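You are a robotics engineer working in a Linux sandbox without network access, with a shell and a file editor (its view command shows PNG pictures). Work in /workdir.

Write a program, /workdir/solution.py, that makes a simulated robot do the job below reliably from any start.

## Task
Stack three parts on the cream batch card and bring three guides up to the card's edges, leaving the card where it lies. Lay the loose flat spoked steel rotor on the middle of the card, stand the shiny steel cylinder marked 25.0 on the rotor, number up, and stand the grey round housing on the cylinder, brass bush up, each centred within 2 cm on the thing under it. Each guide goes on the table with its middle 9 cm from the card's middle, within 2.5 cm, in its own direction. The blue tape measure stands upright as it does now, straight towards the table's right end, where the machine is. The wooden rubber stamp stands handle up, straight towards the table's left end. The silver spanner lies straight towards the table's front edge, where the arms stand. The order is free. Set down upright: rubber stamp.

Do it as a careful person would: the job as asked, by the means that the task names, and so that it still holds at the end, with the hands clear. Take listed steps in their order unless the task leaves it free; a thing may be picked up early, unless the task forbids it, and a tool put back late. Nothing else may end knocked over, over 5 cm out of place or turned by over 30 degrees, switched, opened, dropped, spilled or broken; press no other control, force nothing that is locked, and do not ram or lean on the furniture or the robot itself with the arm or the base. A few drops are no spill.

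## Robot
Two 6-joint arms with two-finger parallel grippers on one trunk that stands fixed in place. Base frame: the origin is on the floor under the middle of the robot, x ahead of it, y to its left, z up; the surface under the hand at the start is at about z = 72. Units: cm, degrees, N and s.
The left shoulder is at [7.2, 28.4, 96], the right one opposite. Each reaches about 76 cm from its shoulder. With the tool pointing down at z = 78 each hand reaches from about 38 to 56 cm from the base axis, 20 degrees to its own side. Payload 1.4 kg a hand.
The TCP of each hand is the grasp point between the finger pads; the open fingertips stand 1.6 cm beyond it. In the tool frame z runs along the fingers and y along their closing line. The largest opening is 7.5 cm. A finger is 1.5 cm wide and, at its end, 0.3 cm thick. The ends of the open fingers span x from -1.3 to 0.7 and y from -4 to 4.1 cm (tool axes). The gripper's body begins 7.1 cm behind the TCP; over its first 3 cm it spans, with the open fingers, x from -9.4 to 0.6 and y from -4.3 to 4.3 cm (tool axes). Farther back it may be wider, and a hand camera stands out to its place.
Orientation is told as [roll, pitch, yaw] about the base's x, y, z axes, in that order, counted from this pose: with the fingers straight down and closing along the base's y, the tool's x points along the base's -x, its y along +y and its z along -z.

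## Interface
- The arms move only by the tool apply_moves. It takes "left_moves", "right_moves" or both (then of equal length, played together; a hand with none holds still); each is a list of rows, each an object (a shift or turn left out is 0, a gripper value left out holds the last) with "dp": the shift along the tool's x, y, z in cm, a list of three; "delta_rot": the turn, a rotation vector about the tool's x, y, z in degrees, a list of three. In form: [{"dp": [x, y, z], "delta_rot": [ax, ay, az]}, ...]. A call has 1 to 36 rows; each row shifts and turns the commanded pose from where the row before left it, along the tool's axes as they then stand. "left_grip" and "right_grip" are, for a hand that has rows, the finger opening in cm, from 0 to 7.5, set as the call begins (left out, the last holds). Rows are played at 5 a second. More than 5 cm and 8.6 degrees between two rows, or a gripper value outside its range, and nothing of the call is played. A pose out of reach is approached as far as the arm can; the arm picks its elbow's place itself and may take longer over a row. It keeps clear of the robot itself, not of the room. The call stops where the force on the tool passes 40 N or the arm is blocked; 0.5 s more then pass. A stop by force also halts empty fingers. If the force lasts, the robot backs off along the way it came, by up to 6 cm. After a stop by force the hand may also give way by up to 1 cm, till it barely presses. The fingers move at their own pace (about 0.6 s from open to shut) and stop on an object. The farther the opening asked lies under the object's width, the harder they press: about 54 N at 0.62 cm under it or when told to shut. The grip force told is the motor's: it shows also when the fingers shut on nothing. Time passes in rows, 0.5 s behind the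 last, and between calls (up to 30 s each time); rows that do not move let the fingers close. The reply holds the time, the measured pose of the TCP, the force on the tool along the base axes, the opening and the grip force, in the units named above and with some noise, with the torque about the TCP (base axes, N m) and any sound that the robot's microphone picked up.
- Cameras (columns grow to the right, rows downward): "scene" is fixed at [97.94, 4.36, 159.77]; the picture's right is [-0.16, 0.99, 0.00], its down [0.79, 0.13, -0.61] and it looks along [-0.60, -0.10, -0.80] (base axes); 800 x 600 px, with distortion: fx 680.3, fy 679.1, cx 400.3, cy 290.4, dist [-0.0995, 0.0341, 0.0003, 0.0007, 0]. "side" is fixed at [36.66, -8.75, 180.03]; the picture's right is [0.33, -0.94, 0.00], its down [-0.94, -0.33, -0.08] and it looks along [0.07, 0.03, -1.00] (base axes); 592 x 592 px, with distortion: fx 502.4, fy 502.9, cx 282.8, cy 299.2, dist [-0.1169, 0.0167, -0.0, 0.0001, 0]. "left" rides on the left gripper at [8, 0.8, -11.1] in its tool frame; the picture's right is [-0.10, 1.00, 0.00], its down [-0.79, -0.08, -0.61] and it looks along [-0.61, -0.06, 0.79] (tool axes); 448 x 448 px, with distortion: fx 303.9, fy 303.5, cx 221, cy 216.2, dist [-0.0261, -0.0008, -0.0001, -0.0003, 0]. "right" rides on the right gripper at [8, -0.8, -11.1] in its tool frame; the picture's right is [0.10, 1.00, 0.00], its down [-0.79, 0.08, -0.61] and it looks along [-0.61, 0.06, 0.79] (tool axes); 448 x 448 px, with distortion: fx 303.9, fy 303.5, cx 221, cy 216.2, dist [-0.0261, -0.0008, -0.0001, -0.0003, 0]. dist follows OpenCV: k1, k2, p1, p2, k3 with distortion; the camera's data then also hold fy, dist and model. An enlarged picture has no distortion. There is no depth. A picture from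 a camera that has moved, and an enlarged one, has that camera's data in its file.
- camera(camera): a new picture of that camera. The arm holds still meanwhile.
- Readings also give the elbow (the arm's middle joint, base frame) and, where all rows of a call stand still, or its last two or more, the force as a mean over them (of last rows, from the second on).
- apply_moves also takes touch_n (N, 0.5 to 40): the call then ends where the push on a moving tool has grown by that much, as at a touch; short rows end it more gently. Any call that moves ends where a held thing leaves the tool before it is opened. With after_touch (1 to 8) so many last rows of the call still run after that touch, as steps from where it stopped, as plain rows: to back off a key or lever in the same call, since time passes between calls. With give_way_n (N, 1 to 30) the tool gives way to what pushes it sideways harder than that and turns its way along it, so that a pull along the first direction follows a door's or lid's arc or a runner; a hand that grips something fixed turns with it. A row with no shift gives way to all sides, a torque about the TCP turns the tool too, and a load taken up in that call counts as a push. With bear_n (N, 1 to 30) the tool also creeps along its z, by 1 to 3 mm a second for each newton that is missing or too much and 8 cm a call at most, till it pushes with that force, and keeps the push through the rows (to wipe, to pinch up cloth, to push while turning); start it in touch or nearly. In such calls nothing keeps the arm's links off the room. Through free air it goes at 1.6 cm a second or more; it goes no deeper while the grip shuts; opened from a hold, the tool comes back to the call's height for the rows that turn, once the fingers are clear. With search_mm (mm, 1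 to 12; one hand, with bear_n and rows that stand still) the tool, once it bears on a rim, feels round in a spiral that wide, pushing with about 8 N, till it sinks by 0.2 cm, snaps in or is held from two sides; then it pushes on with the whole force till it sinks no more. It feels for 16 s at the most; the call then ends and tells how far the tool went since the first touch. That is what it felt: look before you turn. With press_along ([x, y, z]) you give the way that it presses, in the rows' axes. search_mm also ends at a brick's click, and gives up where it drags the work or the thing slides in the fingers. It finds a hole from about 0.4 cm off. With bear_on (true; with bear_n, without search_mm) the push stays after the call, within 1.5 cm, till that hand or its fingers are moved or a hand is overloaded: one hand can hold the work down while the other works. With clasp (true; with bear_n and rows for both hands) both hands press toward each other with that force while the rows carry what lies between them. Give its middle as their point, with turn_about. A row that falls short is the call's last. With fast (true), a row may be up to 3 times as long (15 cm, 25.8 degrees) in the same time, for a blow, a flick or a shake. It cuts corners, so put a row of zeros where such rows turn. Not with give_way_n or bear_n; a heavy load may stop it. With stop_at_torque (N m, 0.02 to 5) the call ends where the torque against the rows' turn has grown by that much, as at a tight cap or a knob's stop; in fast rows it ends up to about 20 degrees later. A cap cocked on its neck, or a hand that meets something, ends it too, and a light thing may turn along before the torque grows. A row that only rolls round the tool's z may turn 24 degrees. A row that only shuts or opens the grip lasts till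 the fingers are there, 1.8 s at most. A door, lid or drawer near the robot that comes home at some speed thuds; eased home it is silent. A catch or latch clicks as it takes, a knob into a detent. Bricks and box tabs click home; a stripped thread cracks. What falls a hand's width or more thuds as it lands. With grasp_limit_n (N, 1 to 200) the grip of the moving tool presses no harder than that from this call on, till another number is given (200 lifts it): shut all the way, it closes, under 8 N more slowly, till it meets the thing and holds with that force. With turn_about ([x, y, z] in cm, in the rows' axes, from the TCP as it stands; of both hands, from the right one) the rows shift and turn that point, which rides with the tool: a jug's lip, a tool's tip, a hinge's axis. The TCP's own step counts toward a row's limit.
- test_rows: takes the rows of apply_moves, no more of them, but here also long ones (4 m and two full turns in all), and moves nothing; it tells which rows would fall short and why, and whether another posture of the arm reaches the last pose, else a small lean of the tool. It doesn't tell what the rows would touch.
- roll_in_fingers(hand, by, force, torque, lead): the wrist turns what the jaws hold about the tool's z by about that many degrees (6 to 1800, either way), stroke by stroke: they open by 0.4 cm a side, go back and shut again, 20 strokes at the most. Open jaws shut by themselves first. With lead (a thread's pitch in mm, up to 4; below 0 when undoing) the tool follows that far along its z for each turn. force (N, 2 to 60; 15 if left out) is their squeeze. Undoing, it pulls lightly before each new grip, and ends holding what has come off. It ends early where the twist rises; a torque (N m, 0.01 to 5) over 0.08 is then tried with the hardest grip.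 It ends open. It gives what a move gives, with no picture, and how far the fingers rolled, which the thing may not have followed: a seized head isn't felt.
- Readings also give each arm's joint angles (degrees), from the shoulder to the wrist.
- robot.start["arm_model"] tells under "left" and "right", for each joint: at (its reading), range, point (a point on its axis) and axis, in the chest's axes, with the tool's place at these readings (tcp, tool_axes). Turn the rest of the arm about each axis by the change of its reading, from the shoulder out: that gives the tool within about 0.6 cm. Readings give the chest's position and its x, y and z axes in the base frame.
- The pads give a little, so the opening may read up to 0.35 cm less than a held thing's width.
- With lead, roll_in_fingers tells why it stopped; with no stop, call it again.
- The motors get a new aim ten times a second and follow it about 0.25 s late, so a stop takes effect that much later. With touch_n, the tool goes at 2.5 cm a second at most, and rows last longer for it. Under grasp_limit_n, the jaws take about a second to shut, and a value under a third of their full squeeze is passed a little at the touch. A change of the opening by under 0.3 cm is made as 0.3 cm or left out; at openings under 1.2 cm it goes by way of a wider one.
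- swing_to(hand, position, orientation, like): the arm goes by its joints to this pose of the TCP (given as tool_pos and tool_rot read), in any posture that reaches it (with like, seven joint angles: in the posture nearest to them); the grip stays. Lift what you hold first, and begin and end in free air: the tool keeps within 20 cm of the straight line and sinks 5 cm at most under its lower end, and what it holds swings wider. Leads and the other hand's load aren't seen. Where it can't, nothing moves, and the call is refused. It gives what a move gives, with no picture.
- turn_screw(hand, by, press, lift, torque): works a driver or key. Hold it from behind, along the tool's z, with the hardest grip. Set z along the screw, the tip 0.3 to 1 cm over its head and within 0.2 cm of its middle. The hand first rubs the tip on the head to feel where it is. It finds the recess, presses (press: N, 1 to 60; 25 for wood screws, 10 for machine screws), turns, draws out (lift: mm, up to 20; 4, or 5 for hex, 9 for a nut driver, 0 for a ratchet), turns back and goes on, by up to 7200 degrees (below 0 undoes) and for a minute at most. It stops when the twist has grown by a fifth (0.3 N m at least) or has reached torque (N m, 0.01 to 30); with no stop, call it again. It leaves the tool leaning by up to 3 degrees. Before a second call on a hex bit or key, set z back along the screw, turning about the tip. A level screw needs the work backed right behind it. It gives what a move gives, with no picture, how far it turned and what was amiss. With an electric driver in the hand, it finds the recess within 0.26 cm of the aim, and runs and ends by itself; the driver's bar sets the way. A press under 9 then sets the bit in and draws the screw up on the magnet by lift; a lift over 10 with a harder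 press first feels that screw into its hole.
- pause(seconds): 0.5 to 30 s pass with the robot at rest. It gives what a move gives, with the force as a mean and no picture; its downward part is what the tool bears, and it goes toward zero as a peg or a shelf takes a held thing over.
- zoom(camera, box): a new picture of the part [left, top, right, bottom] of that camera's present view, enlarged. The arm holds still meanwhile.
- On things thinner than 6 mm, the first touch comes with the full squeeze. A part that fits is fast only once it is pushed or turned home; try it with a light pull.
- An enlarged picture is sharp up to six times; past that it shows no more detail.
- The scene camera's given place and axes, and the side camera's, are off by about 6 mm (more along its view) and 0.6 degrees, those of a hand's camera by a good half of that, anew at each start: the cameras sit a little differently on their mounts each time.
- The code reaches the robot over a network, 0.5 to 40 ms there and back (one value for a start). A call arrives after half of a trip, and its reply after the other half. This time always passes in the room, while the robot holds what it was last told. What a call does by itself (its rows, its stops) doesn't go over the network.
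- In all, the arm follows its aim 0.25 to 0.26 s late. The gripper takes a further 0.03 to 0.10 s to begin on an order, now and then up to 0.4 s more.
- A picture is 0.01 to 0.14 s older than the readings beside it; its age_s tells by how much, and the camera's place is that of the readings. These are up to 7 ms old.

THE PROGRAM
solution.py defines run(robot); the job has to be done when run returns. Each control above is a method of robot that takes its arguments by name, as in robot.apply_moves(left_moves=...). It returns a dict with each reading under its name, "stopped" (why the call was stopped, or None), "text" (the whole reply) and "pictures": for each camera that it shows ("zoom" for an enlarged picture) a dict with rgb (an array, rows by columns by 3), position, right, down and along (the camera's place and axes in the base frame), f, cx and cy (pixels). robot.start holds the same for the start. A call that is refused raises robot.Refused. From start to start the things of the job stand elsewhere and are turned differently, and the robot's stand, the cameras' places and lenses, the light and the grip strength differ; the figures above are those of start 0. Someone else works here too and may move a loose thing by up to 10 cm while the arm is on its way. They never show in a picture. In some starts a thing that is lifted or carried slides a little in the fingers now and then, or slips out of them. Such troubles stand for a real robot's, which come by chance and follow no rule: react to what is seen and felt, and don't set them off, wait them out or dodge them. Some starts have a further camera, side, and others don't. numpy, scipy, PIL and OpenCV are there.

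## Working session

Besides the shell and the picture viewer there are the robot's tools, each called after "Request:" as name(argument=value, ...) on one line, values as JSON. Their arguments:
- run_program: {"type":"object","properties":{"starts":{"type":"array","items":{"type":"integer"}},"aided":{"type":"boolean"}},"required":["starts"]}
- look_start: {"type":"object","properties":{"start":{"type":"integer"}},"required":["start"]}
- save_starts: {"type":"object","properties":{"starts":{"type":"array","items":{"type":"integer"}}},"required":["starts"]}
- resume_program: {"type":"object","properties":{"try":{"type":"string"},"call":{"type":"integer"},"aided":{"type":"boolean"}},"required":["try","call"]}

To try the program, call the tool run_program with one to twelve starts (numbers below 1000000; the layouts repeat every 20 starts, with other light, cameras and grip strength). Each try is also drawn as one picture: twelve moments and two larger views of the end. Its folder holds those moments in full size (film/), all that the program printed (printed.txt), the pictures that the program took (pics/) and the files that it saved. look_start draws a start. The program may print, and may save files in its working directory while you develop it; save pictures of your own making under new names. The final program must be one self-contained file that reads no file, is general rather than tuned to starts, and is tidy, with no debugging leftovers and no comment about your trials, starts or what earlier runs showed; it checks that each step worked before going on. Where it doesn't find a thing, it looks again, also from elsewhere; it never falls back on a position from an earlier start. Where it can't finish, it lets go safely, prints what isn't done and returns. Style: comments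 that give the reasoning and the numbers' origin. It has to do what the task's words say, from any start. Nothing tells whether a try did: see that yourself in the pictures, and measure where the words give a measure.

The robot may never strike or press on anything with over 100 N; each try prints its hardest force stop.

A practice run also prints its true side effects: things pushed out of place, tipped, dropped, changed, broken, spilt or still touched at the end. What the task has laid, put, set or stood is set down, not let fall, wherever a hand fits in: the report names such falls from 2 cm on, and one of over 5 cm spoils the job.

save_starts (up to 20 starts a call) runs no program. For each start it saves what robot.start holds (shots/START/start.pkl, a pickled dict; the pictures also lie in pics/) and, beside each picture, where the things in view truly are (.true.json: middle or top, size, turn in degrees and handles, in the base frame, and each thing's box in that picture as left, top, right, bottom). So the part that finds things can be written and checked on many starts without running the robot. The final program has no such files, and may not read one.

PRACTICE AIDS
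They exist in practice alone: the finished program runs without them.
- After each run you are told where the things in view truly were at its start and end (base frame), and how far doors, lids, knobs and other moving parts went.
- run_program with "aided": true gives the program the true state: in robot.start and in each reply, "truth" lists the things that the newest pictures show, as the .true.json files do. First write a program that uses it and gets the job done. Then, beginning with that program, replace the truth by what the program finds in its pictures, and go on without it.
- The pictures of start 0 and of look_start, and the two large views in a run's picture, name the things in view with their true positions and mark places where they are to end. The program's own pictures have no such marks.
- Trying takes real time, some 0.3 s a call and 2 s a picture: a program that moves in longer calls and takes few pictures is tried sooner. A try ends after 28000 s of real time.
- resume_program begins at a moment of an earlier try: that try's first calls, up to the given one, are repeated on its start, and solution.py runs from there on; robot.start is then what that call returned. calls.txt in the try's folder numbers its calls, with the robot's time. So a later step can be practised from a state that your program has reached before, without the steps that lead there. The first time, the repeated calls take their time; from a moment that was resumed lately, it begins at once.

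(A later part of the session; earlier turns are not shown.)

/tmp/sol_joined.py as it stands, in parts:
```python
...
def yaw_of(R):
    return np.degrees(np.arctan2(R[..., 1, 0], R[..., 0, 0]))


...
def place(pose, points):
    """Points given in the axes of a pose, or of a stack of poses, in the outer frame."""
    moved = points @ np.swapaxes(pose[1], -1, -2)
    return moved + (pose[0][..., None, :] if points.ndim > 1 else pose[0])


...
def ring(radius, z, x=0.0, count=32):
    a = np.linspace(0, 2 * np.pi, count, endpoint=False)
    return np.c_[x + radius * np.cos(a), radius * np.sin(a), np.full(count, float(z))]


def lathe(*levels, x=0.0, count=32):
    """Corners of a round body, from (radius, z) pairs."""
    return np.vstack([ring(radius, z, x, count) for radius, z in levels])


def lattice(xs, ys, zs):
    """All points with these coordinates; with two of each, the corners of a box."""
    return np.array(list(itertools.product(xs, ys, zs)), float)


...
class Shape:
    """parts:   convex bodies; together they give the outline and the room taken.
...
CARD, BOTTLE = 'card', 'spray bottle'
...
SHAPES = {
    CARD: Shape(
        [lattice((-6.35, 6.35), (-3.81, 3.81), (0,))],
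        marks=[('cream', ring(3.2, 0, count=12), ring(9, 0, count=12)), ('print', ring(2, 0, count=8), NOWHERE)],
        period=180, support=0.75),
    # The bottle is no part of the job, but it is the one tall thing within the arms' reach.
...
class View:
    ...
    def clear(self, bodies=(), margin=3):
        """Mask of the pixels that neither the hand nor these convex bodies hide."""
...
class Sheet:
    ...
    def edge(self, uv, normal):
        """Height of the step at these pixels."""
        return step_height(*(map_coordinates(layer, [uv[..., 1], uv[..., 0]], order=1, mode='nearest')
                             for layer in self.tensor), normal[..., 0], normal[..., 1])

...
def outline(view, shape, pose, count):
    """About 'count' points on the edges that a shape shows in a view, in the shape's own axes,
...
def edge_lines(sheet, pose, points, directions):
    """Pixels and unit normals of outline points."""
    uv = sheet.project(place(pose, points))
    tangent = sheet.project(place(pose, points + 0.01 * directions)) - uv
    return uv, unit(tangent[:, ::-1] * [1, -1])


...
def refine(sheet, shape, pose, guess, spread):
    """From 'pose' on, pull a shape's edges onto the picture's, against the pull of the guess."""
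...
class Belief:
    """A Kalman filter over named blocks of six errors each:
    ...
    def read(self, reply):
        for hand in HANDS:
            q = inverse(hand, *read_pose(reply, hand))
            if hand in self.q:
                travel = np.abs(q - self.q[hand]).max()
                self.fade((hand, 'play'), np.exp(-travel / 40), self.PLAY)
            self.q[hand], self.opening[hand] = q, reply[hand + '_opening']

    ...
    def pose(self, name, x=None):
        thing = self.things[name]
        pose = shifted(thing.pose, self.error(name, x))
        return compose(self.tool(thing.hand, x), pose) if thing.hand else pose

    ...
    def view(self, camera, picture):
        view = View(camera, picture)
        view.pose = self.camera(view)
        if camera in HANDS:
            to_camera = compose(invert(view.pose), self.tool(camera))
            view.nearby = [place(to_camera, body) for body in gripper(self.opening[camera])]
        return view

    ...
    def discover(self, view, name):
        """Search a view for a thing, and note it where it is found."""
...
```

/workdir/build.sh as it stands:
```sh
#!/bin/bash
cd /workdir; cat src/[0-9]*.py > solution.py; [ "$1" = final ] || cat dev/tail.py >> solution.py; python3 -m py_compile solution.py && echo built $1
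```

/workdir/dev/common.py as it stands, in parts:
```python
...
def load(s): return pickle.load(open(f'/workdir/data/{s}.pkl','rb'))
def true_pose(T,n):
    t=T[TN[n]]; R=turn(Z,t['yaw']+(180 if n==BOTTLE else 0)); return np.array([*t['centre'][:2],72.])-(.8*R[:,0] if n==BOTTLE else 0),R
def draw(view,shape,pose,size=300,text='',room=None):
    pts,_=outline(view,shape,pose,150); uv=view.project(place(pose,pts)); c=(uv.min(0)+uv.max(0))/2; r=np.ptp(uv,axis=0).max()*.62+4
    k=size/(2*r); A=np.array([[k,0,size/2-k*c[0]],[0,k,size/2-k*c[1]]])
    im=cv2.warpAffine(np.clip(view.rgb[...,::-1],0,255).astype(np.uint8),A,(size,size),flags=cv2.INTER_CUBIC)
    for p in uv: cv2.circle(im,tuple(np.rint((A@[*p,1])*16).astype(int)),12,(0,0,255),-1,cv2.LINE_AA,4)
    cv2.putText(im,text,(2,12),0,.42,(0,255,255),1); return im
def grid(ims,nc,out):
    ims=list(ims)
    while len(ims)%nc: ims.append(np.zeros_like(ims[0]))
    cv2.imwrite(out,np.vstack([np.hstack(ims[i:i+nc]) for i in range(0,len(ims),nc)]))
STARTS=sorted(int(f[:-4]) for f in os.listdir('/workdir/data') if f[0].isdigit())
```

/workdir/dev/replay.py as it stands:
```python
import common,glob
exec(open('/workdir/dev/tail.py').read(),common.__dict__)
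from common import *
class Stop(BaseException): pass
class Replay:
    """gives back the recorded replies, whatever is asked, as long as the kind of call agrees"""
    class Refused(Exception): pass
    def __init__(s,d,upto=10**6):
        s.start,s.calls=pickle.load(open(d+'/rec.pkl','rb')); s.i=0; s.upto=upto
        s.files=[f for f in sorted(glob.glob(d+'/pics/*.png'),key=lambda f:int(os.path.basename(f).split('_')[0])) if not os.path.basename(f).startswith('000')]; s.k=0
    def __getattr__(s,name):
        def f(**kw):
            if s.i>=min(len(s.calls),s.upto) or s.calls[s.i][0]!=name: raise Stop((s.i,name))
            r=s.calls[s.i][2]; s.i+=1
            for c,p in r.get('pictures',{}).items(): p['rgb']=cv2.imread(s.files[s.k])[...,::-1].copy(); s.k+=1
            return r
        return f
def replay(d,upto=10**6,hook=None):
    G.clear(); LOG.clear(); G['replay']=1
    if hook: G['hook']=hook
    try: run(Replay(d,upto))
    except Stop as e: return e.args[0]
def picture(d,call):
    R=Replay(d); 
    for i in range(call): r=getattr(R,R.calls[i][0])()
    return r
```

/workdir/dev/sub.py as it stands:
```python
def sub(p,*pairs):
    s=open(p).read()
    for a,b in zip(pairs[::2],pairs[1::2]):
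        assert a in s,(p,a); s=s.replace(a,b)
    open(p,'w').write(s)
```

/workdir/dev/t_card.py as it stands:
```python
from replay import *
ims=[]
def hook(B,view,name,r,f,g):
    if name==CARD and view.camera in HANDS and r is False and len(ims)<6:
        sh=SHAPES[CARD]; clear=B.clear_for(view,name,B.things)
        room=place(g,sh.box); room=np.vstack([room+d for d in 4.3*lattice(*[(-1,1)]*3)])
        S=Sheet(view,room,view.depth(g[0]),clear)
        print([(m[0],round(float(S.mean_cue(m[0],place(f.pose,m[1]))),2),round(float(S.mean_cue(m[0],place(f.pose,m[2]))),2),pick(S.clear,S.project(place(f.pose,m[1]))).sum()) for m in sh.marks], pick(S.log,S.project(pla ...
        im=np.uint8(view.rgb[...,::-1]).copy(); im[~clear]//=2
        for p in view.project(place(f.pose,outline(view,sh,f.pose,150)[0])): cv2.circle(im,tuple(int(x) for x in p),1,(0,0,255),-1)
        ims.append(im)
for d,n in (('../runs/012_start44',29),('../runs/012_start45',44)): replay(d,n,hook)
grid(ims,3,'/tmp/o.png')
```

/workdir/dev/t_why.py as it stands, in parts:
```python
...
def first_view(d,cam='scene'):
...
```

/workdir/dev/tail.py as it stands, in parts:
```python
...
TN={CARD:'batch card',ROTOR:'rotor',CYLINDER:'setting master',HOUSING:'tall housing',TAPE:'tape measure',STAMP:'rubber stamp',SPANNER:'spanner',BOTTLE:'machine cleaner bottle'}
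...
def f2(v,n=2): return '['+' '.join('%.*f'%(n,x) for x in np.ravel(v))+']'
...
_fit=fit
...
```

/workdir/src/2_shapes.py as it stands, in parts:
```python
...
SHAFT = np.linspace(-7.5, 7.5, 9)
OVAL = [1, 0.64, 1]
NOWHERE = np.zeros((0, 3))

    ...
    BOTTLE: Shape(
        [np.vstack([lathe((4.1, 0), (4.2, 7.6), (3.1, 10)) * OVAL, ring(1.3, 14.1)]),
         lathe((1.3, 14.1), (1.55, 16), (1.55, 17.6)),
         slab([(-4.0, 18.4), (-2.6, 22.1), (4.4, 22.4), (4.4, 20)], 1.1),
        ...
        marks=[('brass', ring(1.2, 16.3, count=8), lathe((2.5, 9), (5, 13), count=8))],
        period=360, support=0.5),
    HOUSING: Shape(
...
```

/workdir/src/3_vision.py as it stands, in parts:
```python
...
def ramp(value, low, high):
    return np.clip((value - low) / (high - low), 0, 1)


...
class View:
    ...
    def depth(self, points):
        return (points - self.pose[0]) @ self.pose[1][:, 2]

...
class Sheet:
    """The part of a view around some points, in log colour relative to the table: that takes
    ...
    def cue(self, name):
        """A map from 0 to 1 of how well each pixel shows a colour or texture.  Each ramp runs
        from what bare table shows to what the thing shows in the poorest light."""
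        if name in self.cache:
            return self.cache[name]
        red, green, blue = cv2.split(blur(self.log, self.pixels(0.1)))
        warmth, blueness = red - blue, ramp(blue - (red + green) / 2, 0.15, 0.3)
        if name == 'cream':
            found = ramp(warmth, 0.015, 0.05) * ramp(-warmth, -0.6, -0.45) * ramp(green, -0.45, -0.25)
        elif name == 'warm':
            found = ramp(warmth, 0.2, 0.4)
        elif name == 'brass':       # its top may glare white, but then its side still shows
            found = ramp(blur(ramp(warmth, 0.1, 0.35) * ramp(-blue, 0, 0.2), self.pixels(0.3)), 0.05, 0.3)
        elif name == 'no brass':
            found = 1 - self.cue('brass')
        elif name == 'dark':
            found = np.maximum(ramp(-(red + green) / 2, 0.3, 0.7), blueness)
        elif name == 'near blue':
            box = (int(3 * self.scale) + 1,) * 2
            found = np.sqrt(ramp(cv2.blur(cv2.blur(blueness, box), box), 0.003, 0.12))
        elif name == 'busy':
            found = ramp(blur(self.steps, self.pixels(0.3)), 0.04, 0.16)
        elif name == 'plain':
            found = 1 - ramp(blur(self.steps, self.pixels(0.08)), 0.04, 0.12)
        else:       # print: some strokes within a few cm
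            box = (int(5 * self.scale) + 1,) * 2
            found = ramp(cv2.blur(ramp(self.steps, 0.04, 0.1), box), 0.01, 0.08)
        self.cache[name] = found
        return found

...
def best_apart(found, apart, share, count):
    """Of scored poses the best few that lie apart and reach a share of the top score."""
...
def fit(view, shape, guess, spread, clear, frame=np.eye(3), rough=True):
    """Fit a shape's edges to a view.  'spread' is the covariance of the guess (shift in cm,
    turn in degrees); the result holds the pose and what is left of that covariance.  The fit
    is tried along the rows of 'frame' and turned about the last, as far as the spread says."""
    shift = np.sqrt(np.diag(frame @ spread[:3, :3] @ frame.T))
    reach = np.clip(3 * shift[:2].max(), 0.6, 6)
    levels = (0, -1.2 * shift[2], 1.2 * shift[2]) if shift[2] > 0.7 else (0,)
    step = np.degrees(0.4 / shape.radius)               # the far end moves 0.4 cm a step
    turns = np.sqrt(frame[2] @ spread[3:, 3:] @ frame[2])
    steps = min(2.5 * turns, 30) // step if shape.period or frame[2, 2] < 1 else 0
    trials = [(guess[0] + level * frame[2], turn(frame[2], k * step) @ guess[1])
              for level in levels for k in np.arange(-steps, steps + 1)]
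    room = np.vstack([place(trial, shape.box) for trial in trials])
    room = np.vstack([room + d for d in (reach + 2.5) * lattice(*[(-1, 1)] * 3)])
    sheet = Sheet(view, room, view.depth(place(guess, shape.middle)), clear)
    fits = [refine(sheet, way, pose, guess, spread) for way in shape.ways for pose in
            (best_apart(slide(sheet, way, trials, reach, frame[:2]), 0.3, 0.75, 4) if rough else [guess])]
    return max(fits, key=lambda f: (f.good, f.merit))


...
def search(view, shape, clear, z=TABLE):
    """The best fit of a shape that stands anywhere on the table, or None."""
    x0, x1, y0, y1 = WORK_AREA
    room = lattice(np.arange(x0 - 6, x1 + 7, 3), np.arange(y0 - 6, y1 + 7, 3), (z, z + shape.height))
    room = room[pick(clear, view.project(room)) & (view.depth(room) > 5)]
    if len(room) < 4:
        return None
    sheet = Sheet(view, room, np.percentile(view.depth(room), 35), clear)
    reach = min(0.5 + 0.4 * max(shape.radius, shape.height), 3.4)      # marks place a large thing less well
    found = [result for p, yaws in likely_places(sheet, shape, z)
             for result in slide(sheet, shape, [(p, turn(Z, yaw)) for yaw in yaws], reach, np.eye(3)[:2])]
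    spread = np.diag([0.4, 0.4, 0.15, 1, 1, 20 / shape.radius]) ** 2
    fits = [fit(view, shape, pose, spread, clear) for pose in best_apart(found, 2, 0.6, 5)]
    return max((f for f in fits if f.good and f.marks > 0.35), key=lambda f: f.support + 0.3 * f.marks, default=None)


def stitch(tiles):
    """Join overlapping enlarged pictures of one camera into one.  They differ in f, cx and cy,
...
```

View /tmp/o.png

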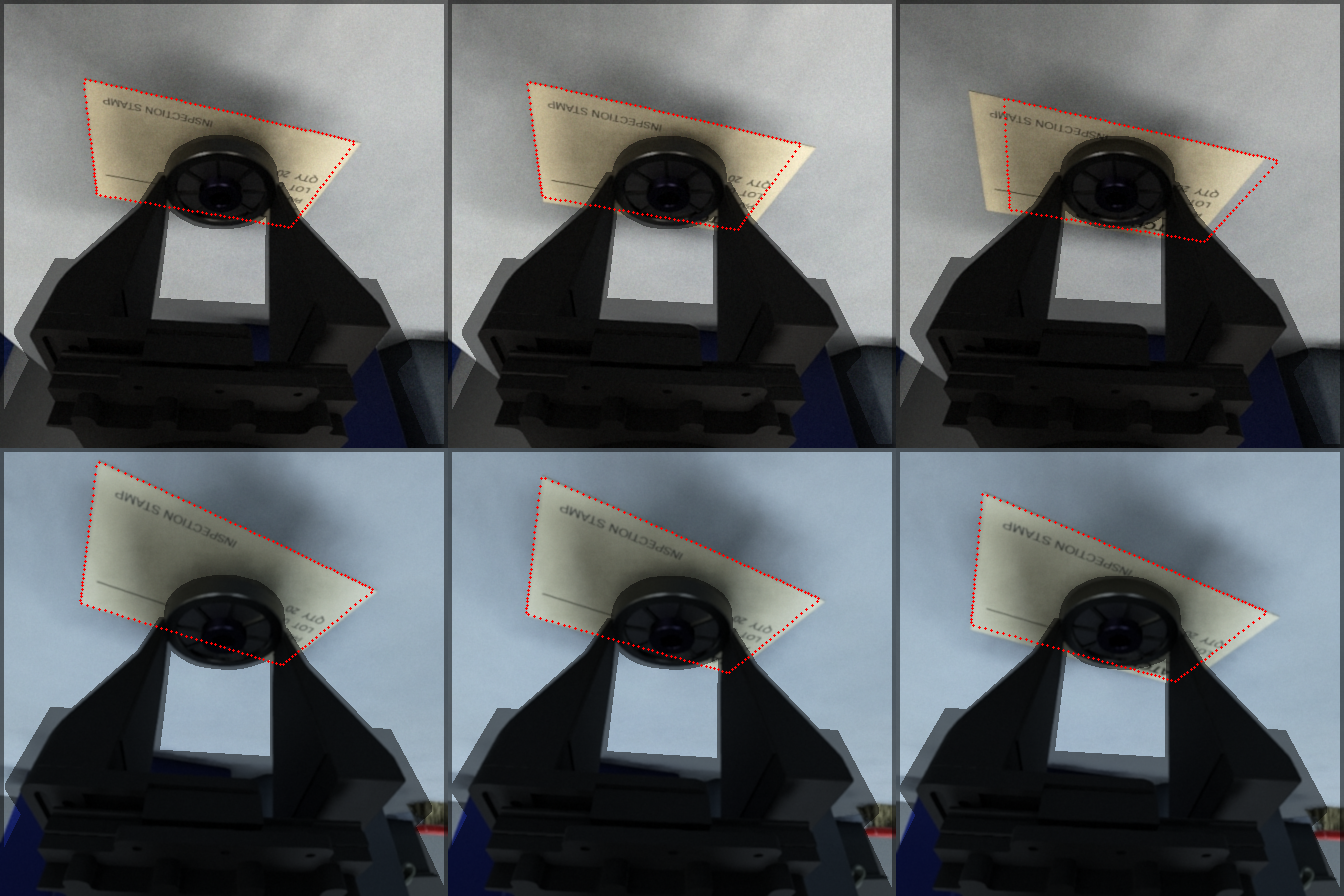

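```bash
cd /workdir/dev && python3 - <<'E'
from sub import sub
sub('../src/3_vision.py',
"found = ramp(warmth, 0.015, 0.05) * ramp(-warmth, -0.6, -0.45) * ramp(green, -0.45, -0.25)",
"found = ramp(warmth, 0.015, 0.05) * ramp(-warmth, -0.6, -0.45) * ramp(green, -0.8, -0.4)",
"""    levels = (0, -1.2 * shift[2], 1.2 * shift[2]) if shift[2] > 0.7 else (0,)
""","""    depth = view.depth(place(guess, shape.middle))
    # From near, an error along the last axis changes the outline's size by more than 1 mm.
    levels = (0, -1.2 * shift[2], 1.2 * shift[2]) if shift[2] * shape.radius > 0.1 * depth else (0,)
""",
"Sheet(view, room, view.depth(place(guess, shape.middle)), clear)","Sheet(view, room, depth, clear)")
E
OMP_NUM_THREADS=1 python3 t_card.py
cat > t_s.py <<'E'
from t_why import *
G['rec']=type('R',(),dict(calls=[],last={'time':0},truth={}))
def get(s,cam):
    if s.isdigit():
        d=load(int(s)); B=Belief(); B.read(d['r']); return B,B.view(cam,stitch(d[cam+'_tiles'])),d['T']
    return first_view('../runs/'+s,cam)
s,cam,n=sys.argv[1:4]; n=[k for k in SHAPES if n in k][0]
B,v,T=get(s,cam)
for k in SHAPES:
    if k==n: break
    B.discover(v,k)
of=common.fit
def ff(view,shape,guess,spread,*a,**k):
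    f=of(view,shape,guess,spread,*a,**k); print('  fit',f2(guess[0],1),'%.0f'%yaw_of(guess[1]),'->',f2(f.pose[0],1),'%.0f'%yaw_of(f.pose[1]),'s%.2f m%.2f merit%.2f'%(f.support,f.marks,f.merit),f.good); return f
common.fit=ff
ob=common.best_apart
def bb(found,apart,*a):
    if apart>1:
        tp=true_pose(T,n)[0] if TN[n] in T else np.zeros(3); near=[f for f in found if np.linalg.norm(f[1][0]-tp)<2.5]
        print(' top %.2f'%max(f[0] for f in found),'near true',[('%.2f'%sc,f2(p[0][:2],1),round(float(yaw_of(p[1])))) for sc,p in sorted(near,key=lambda f:-f[0])[:4]])
    return ob(found,apart,*a)
common.best_apart=bb
print(true_pose(T,n)[0] if TN[n] in T else '', B.discover(v,n))
E
export OMP_NUM_THREADS=1; python3 t_s.py 30 scene bottle; python3 t_s.py 010_start3 scene card;  python3 t_s.py 012_start45 scene bottle
```

```text
Setback: something holds the right hand back
 top 0.61 near true [('0.61', '[65.4 19.6]', 24), ('0.61', '[65.6 19.4]', 29), ('0.60', '[65.6 19.4]', 20), ('0.60', '[65.6 19.4]', 44)]
  fit [65.4 19.6 72.0] 24 -> [65.5 19.4 71.9] 23 s0.51 m0.91 merit0.43 True
  fit [65.5 19.4 72.0] 23 -> [65.7 19.3 72.1] 24 s0.49 m0.91 merit0.42 False
[65.30717968 19.         72.        ] False
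 top 0.56 near true [('0.38', '[65.5 -7.9]', 89), ('0.30', '[65.7 -7.9]', 93), ('0.27', '[64.1 -7.9]', 81), ('0.26', '[65.5 -8.7]', 89)]
  fit [53.0 -37.3 72.0] 0 -> [53.1 -37.3 72.0] -0 s0.48 m0.84 merit0.52 False
  fit [49.8 -37.1 72.0] 0 -> [49.0 -37.1 72.1] -0 s0.51 m0.50 merit0.44 False
  fit [65.5 -7.9 72.0] 89 -> [65.4 -7.9 72.0] 90 s0.82 m0.65 merit0.48 True
  fit [55.0 -35.7 72.0] 46 -> [55.1 -35.7 72.0] 48 s0.29 m0.67 merit0.31 False
  fit [56.4 -37.3 72.0] 0 -> [56.3 -37.3 72.0] 0 s0.39 m0.63 merit0.43 False
  fit [65.4 -7.9 72.0] 90 -> [65.8 -7.6 72.5] 90 s0.82 m0.65 merit0.50 True
[66.3 -7.3 72. ] True
 top 0.35 near true [('0.30', '[60.5 34.6]', 29), ('0.24', '[60.5 34.2]', 15), ('0.24', '[60.5 34.8]', 34), ('0.24', '[60.3 34.6]', -149)]
  fit [63.7 36.6 72.0] 29 -> [63.7 36.6 72.0] 30 s0.60 m0.60 merit0.48 True
  fit [60.5 34.6 72.0] 29 -> [60.5 34.6 72.0] 30 s0.85 m0.35 merit0.45 True
[60.40717968 34.6        72.        ] FalseTraceback (most recent call last):
  File "/workdir/dev/t_card.py", line 13, in <module>
    grid(ims,3,'/tmp/o.png')
    ~~~~^^^^^^^^^^^^^^^^^^^^
  File "/workdir/dev/common.py", line 18, in grid
    cv2.imwrite(out,np.vstack([np.hstack(ims[i:i+nc]) for i in range(0,len(ims),nc)]))
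                    ~~~~~~~~~^^^^^^^^^^^^^^^^^^^^^^^^^^^^^^^^^^^^^^^^^^^^^^^^^^^^^^^^
    return _nx.concatenate(arrs, 0, dtype=dtype, casting=casting)
           ~~~~~~~~~~~~~~~^^^^^^^^^^^^^^^^^^^^^^^^^^^^^^^^^^^^^^^
ValueError: need at least one array to concatenate
```

```bash
cd /workdir/dev && grep -E "spray|pick_up" ../runs/012_start45/log.txt | cut -c1-130 | head -5; cat > t_b.py <<'E'
from t_why import *
G['rec']=type('R',(),dict(calls=[],last={'time':0},truth={}))
ims=[]
for s in ('30','012_start45','012_start44','012_start46','22'):
    if s.isdigit(): d=load(int(s)); B=Belief(); B.read(d['r']); v=B.view('scene',stitch(d['scene_tiles'])); T=d['T']
    else: B,v,T=first_view('../runs/'+s,'scene')
    sh=SHAPES[BOTTLE]; f=common._fit(v,sh,true_pose(T,BOTTLE),np.diag([.6,.6,.15,1,1,3])**2,v.clear())
    ims.append(draw(v,sh,f.pose,440,'%s s%.2f m%.2f'%(s,f.support,f.marks)))
grid(ims,3,'/tmp/o.png')
E
OMP_NUM_THREADS=1 python3 t_b.py
```

```text
 11    7.0 forget spray bottle
 20    7.0     see side spray b True s0.74 m0.36 d[0.01 -0.01 -0.00] sd5.06 err[-0.70 -0.20 0.00]
 20    7.0 pick_up rotor None right h30 t20 c0.3
 53   87.7 pick_up cylinder None right h45 t25 c0.5
 79  130.3 pick_up housing None right h8 t25 c0.5Traceback (most recent call last):
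  File "/workdir/dev/t_b.py", line 7, in <module>
    sh=SHAPES[BOTTLE]; f=common._fit(v,sh,true_pose(T,BOTTLE),np.diag([.6,.6,.15,1,1,3])**2,v.clear())
                                          ~~~~~~~~~^^^^^^^^^^
  File "/workdir/dev/common.py", line 8, in true_pose
    t=T[TN[n]]; R=turn(Z,t['yaw']+(180 if n==BOTTLE else 0)); return np.array([*t['centre'][:2],72.])-(.8*R[:,0] if n==BOTTLE else 0),R
      ~^^^^^^^
KeyError: 'machine cleaner bottle'
```

View /tmp/o.png

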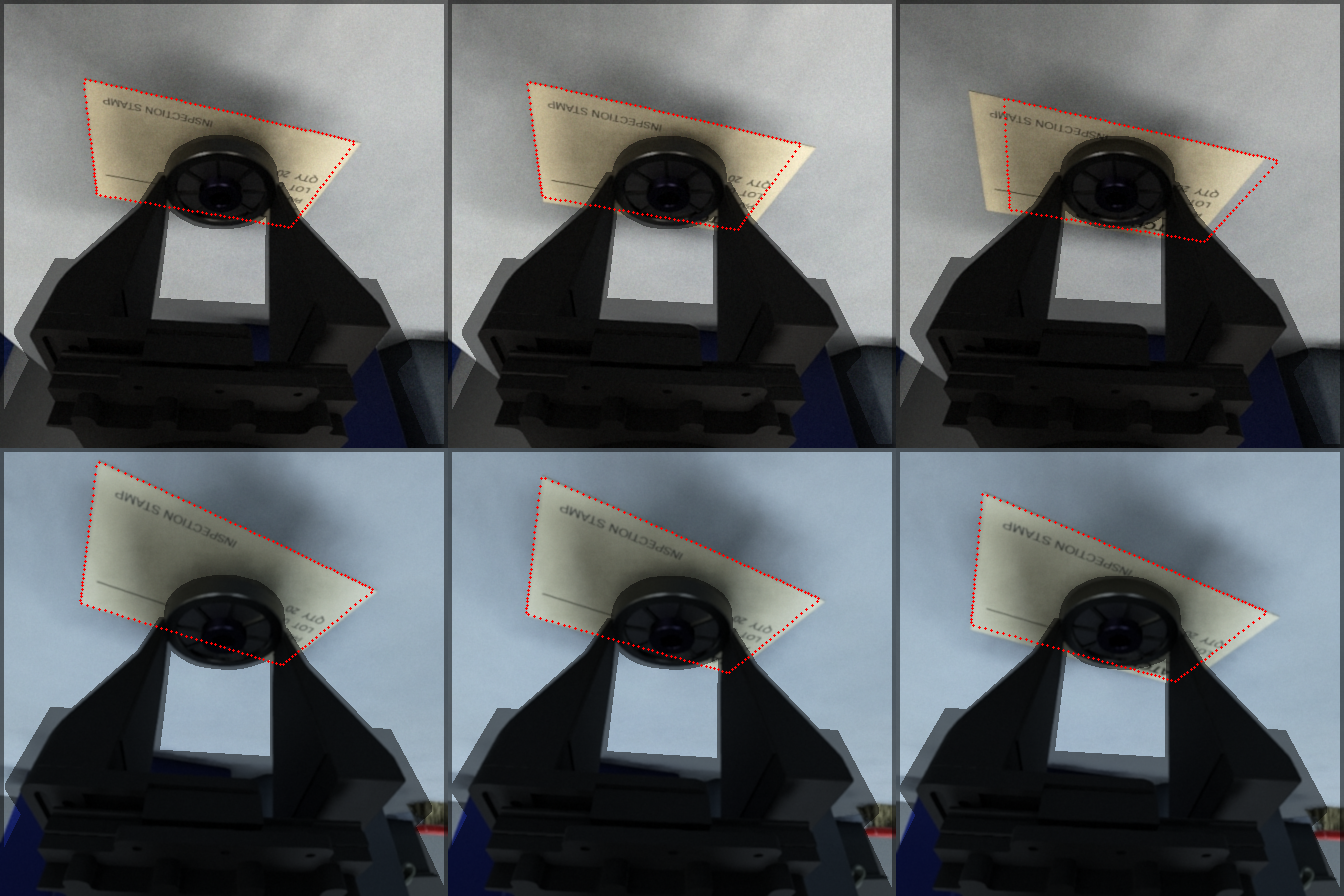

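```bash
cd /workdir/dev && sed -i "s/('30','012_start45','012_start44','012_start46','22')/('30','012_start45','012_start44','25','22','39')/; s/^    sh=SHAPES\[BOTTLE\]; f=/    if TN[BOTTLE] not in T: continue\n    sh=SHAPES[BOTTLE]; f=/" t_b.py && OMP_NUM_THREADS=1 python3 t_b.py && echo ok; python3 - <<'E'
from common import *
for s in STARTS:
    T=load(s)['T']; b=T.get(TN[BOTTLE])
    if b:
        d={n:np.linalg.norm(np.subtract(T[TN[n]]['centre'],b['centre'])[:2]) for n in SHAPES if n!=BOTTLE and TN[n] in T}; n=min(d,key=d.get)
        print(s%20,b['centre'][:2],n[:6],round(d[n]),end='; ')
    else: print(s%20,'-',end='; ')
E
```

```text
ok
0 [61.0, 17.7] rubber 25; 1 [61.0, 23.0] rubber 23; 2 -; 3 -; 4 [61.0, 23.8] rubber 30; 5 [61.1, 35.0] rubber 23; 6 [56.0, 31.1] rubber 25; 7 [61.0, 18.4] rubber 12; 8 [61.0, 24.2] rubber 26; 9 [61.0, 18.6] rubber 19; 10 [66.0, 19.4] rubber 31; 11 [56.0, 24.4] rubber 30; 12 [61.0, 24.2] rubber 13; 13 [61.0, 17.5] card 28; 15 [56.0, 29.9] rubber 25; 16 [56.0, 13.4] rubber 26; 18 [66.0, 24.1] rubber 19; 19 [56.0, 14.1] cylind 18; 
```

View /tmp/o.png

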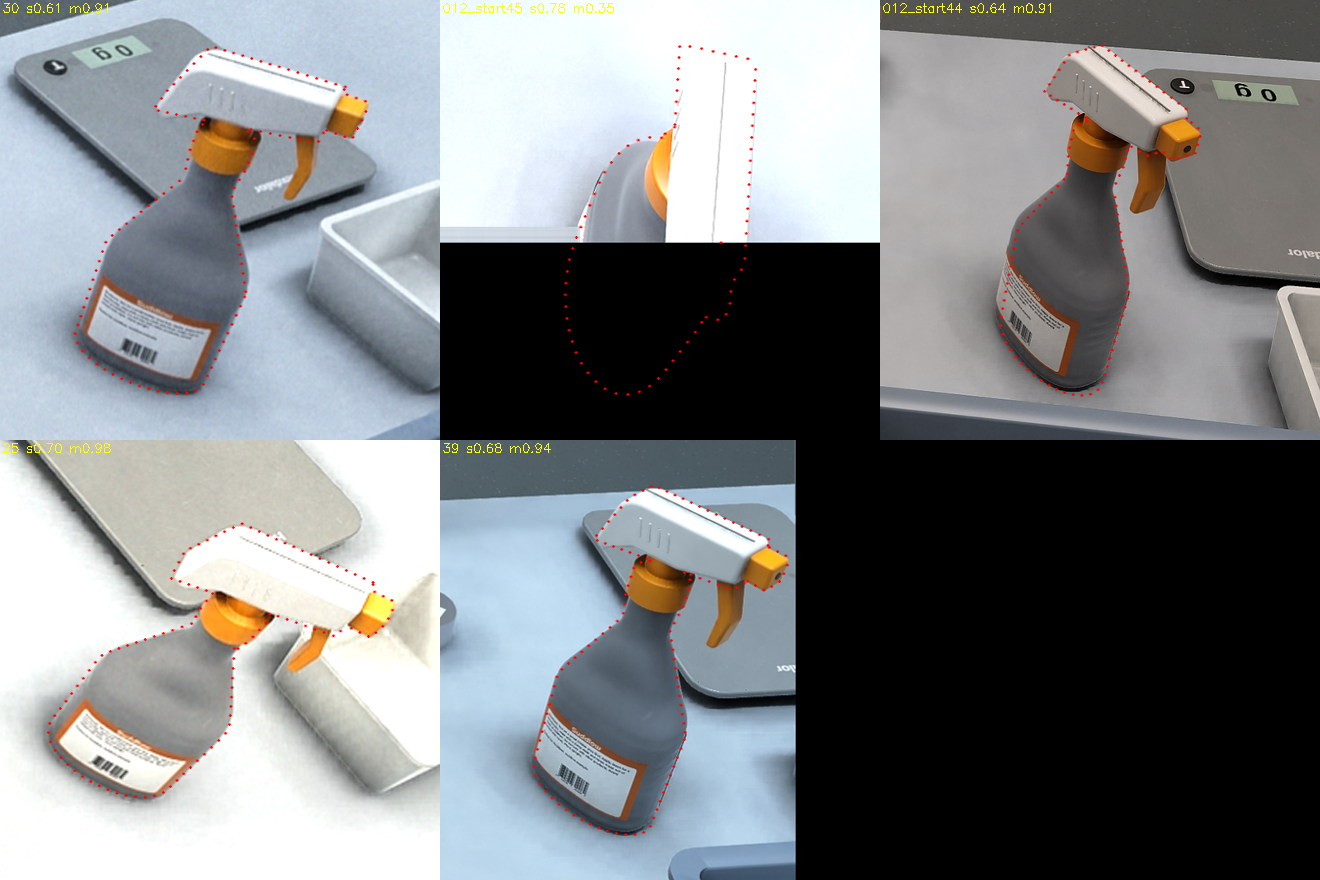

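```bash
cd /workdir/dev && cat > t_bo.py <<'E'
from t_why import *
from scipy.optimize import minimize
G['rec']=type('R',(),dict(calls=[],last={'time':0},truth={}))
V=[]
for s in STARTS:
    d=load(s); T=d['T']
    if TN[BOTTLE] not in T: continue
    B=Belief(); B.read(d['r']); v=B.view('scene',stitch(d['scene_tiles'])); sh=SHAPES[BOTTLE]; sp=np.diag([.6,.6,.15,1,1,3])**2
    f=common._fit(v,sh,true_pose(T,BOTTLE),sp,v.clear())
    room=place(f.pose,sh.box); room=np.vstack([room+x for x in 2*lattice(*[(-1,1)]*3)])
    if f.good: V.append([Sheet(v,room,v.depth(f.pose[0]),v.clear()),f.pose])
print(len(V))
def mk(p):
    r0,r1,h1,r2,h2,c,c2,rn,hn,k=p
    body=np.vstack([lathe((r0,0),(r1,h1),x=s*c,count=16) for s in (-1,1)]+[lathe((r2,h2),x=s*c2,count=16) for s in (-1,1)])*[1,k,1]
    return Shape([np.vstack([body,ring(rn,hn)]),lathe((rn,hn),(1.55,16),(1.55,17.6))]+SHAPES[BOTTLE].parts[2:],marks=SHAPES[BOTTLE].marks,period=360,support=.5)
def score(p):
    sh=mk(p); t=0
    for S,pose in V:
        pts,dr=outline(S.view,sh,pose,200); uv,n=edge_lines(S,pose,pts,dr); o=np.linspace(-.3,.3,13)
        h=S.edge(uv[:,None]+(o*S.scale)[:,None]*n[:,None],n[:,None]); t+=((h/(h+.15))*np.exp(-(o/.12)**2/2)).sum(1).mean()
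    return -t/len(V)
p=np.array([2.5,2.55,7.6,2,10,1.5,1,1.3,14.1,1.])
for it in range(3):
    sh=mk(p); F=[refine(S,sh,pose,pose,np.diag([.3,.3,.1,.5,.5,2])**2) for S,pose in V]
    for x,f in zip(V,F): x[1]=f.pose
    print(f2(p),f2([f.support for f in F]),flush=True)
    if it<2: p=minimize(score,p,method='Powell',options=dict(maxfev=500,xtol=.02,direc=np.eye(10)*.1)).x
E
OMP_NUM_THREADS=1 timeout 550 python3 t_bo.py
```

```text
16
[2.50 2.55 7.60 2.00 10.00 1.50 1.00 1.30 14.10 1.00] [0.58 0.70 0.67 0.78 0.82 0.73 0.68 0.69 0.63 0.61 0.83 0.66 0.75 0.67 0.73 0.59]
[2.55 2.57 7.77 2.02 10.28 1.53 0.97 1.21 14.05 0.98] [0.59 0.73 0.70 0.79 0.81 0.72 0.66 0.66 0.71 0.66 0.85 0.79 0.71 0.72 0.73 0.69]
[2.55 2.57 7.77 1.86 10.55 1.53 0.97 1.22 14.05 0.98] [0.57 0.68 0.72 0.76 0.81 0.73 0.66 0.67 0.68 0.66 0.85 0.77 0.73 0.72 0.72 0.65]
```

```bash
cd /workdir/dev && python3 - <<'E'
from sub import sub
sub('../src/2_shapes.py',
"""        [np.vstack([lathe((4.1, 0), (4.2, 7.6), (3.1, 10)) * OVAL, ring(1.3, 14.1)]),
         lathe((1.3, 14.1), (1.55, 16), (1.55, 17.6)),""",
"""        [np.vstack([*(lathe((2.53, 0), (2.53, 7.8), x=x, count=16) for x in (-1.53, 1.53)),
                    ring(2, 10.3, x=-1), ring(2, 10.3, x=1), ring(1.22, 14.05)]),
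         lathe((1.22, 14.05), (1.55, 16), (1.55, 17.6)),""",
"OVAL = [1, 0.64, 1]\n","",
"period=360, support=0.5),","period=360, support=0.45),")
sub('../src/3_vision.py',"best_apart(found, 2, 0.6, 5)","best_apart(found, 2, 0.5, 8)")
E
export OMP_NUM_THREADS=1; (python3 t_find.py scene 0 2; echo; python3 t_find.py side 0 2) > /tmp/a.txt 2>&1 & (python3 t_find.py scene 1 2; echo; python3 t_find.py side 1 2) > /tmp/b.txt 2>&1; wait; cat /tmp/a.txt; echo; cat /tmp/b.txt
```

```text
20; 22; 24; 26; 28; 30; 32; 35; 38; 009_start1; 010_start11; 010_start3; 012_start45 MISS spray bottle; 
20; 22; 24; 26; 28 MISS spray bottle; 30; 32 MISS card MISS cylinder MISS spanner; 35; 38; 010_start3; 
21; 23 MISS spray bottle; 25; 27; 29; 31; 33; 36; 39; 010_start0; 010_start2; 012_start44; 012_start46 MISS spray bottle; 
21 MISS spray bottle; 23 MISS cylinder; 25 MISS card MISS housing OFF cylinder 30.5; 27 MISS rotor OFF cylinder 39.8; 29; 31 MISS spanner; 33 MISS spray bottle; 36 MISS spanner; 39 MISS spray bottle; 012_start46 MISS cylinder; 
```

```bash
cd /workdir/dev && export OMP_NUM_THREADS=1; python3 t_s.py 012_start46 scene bottle; grep -E "spray" ../runs/012_start46/log.txt | cut -c1-130; cd ..; ./build.sh
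```

```text
 top 0.31 near true [('0.31', '[55.4 29.9]', 29), ('0.31', '[55.4 29.9]', 34), ('0.28', '[55.6 30.1]', 34), ('0.27', '[55.6 30.1]', -149)]
  fit [55.4 29.9 72.0] 29 -> [55.5 29.9 72.0] 30 s0.77 m0.33 merit0.43 True
  fit [58.4 31.7 72.0] -154 -> [58.4 31.7 72.0] -153 s0.35 m0.42 merit0.25 False
  fit [58.6 33.9 72.0] -140 -> [58.4 34.0 72.0] -137 s0.28 m0.45 merit0.21 False
  fit [36.9 29.4 72.0] -140 -> [37.1 29.5 72.0] -143 s0.15 m0.87 merit0.25 False
  fit [53.5 -18.9 72.0] 176 -> [53.5 -19.0 72.0] 177 s0.20 m0.49 merit0.23 False
  fit [54.0 31.9 72.0] 29 -> [54.3 32.1 72.0] 31 s0.34 m0.29 merit0.26 False
  fit [34.1 29.0 72.0] 93 -> [34.1 28.9 72.0] 90 s0.20 m0.36 merit0.21 False
[55.30717968 30.7        72.        ] False
 14    7.5     see side spray b True s0.80 m0.38 d[0.00 0.01 -0.07] sd5.06 err[-0.81 -0.83 -0.00]
built
```

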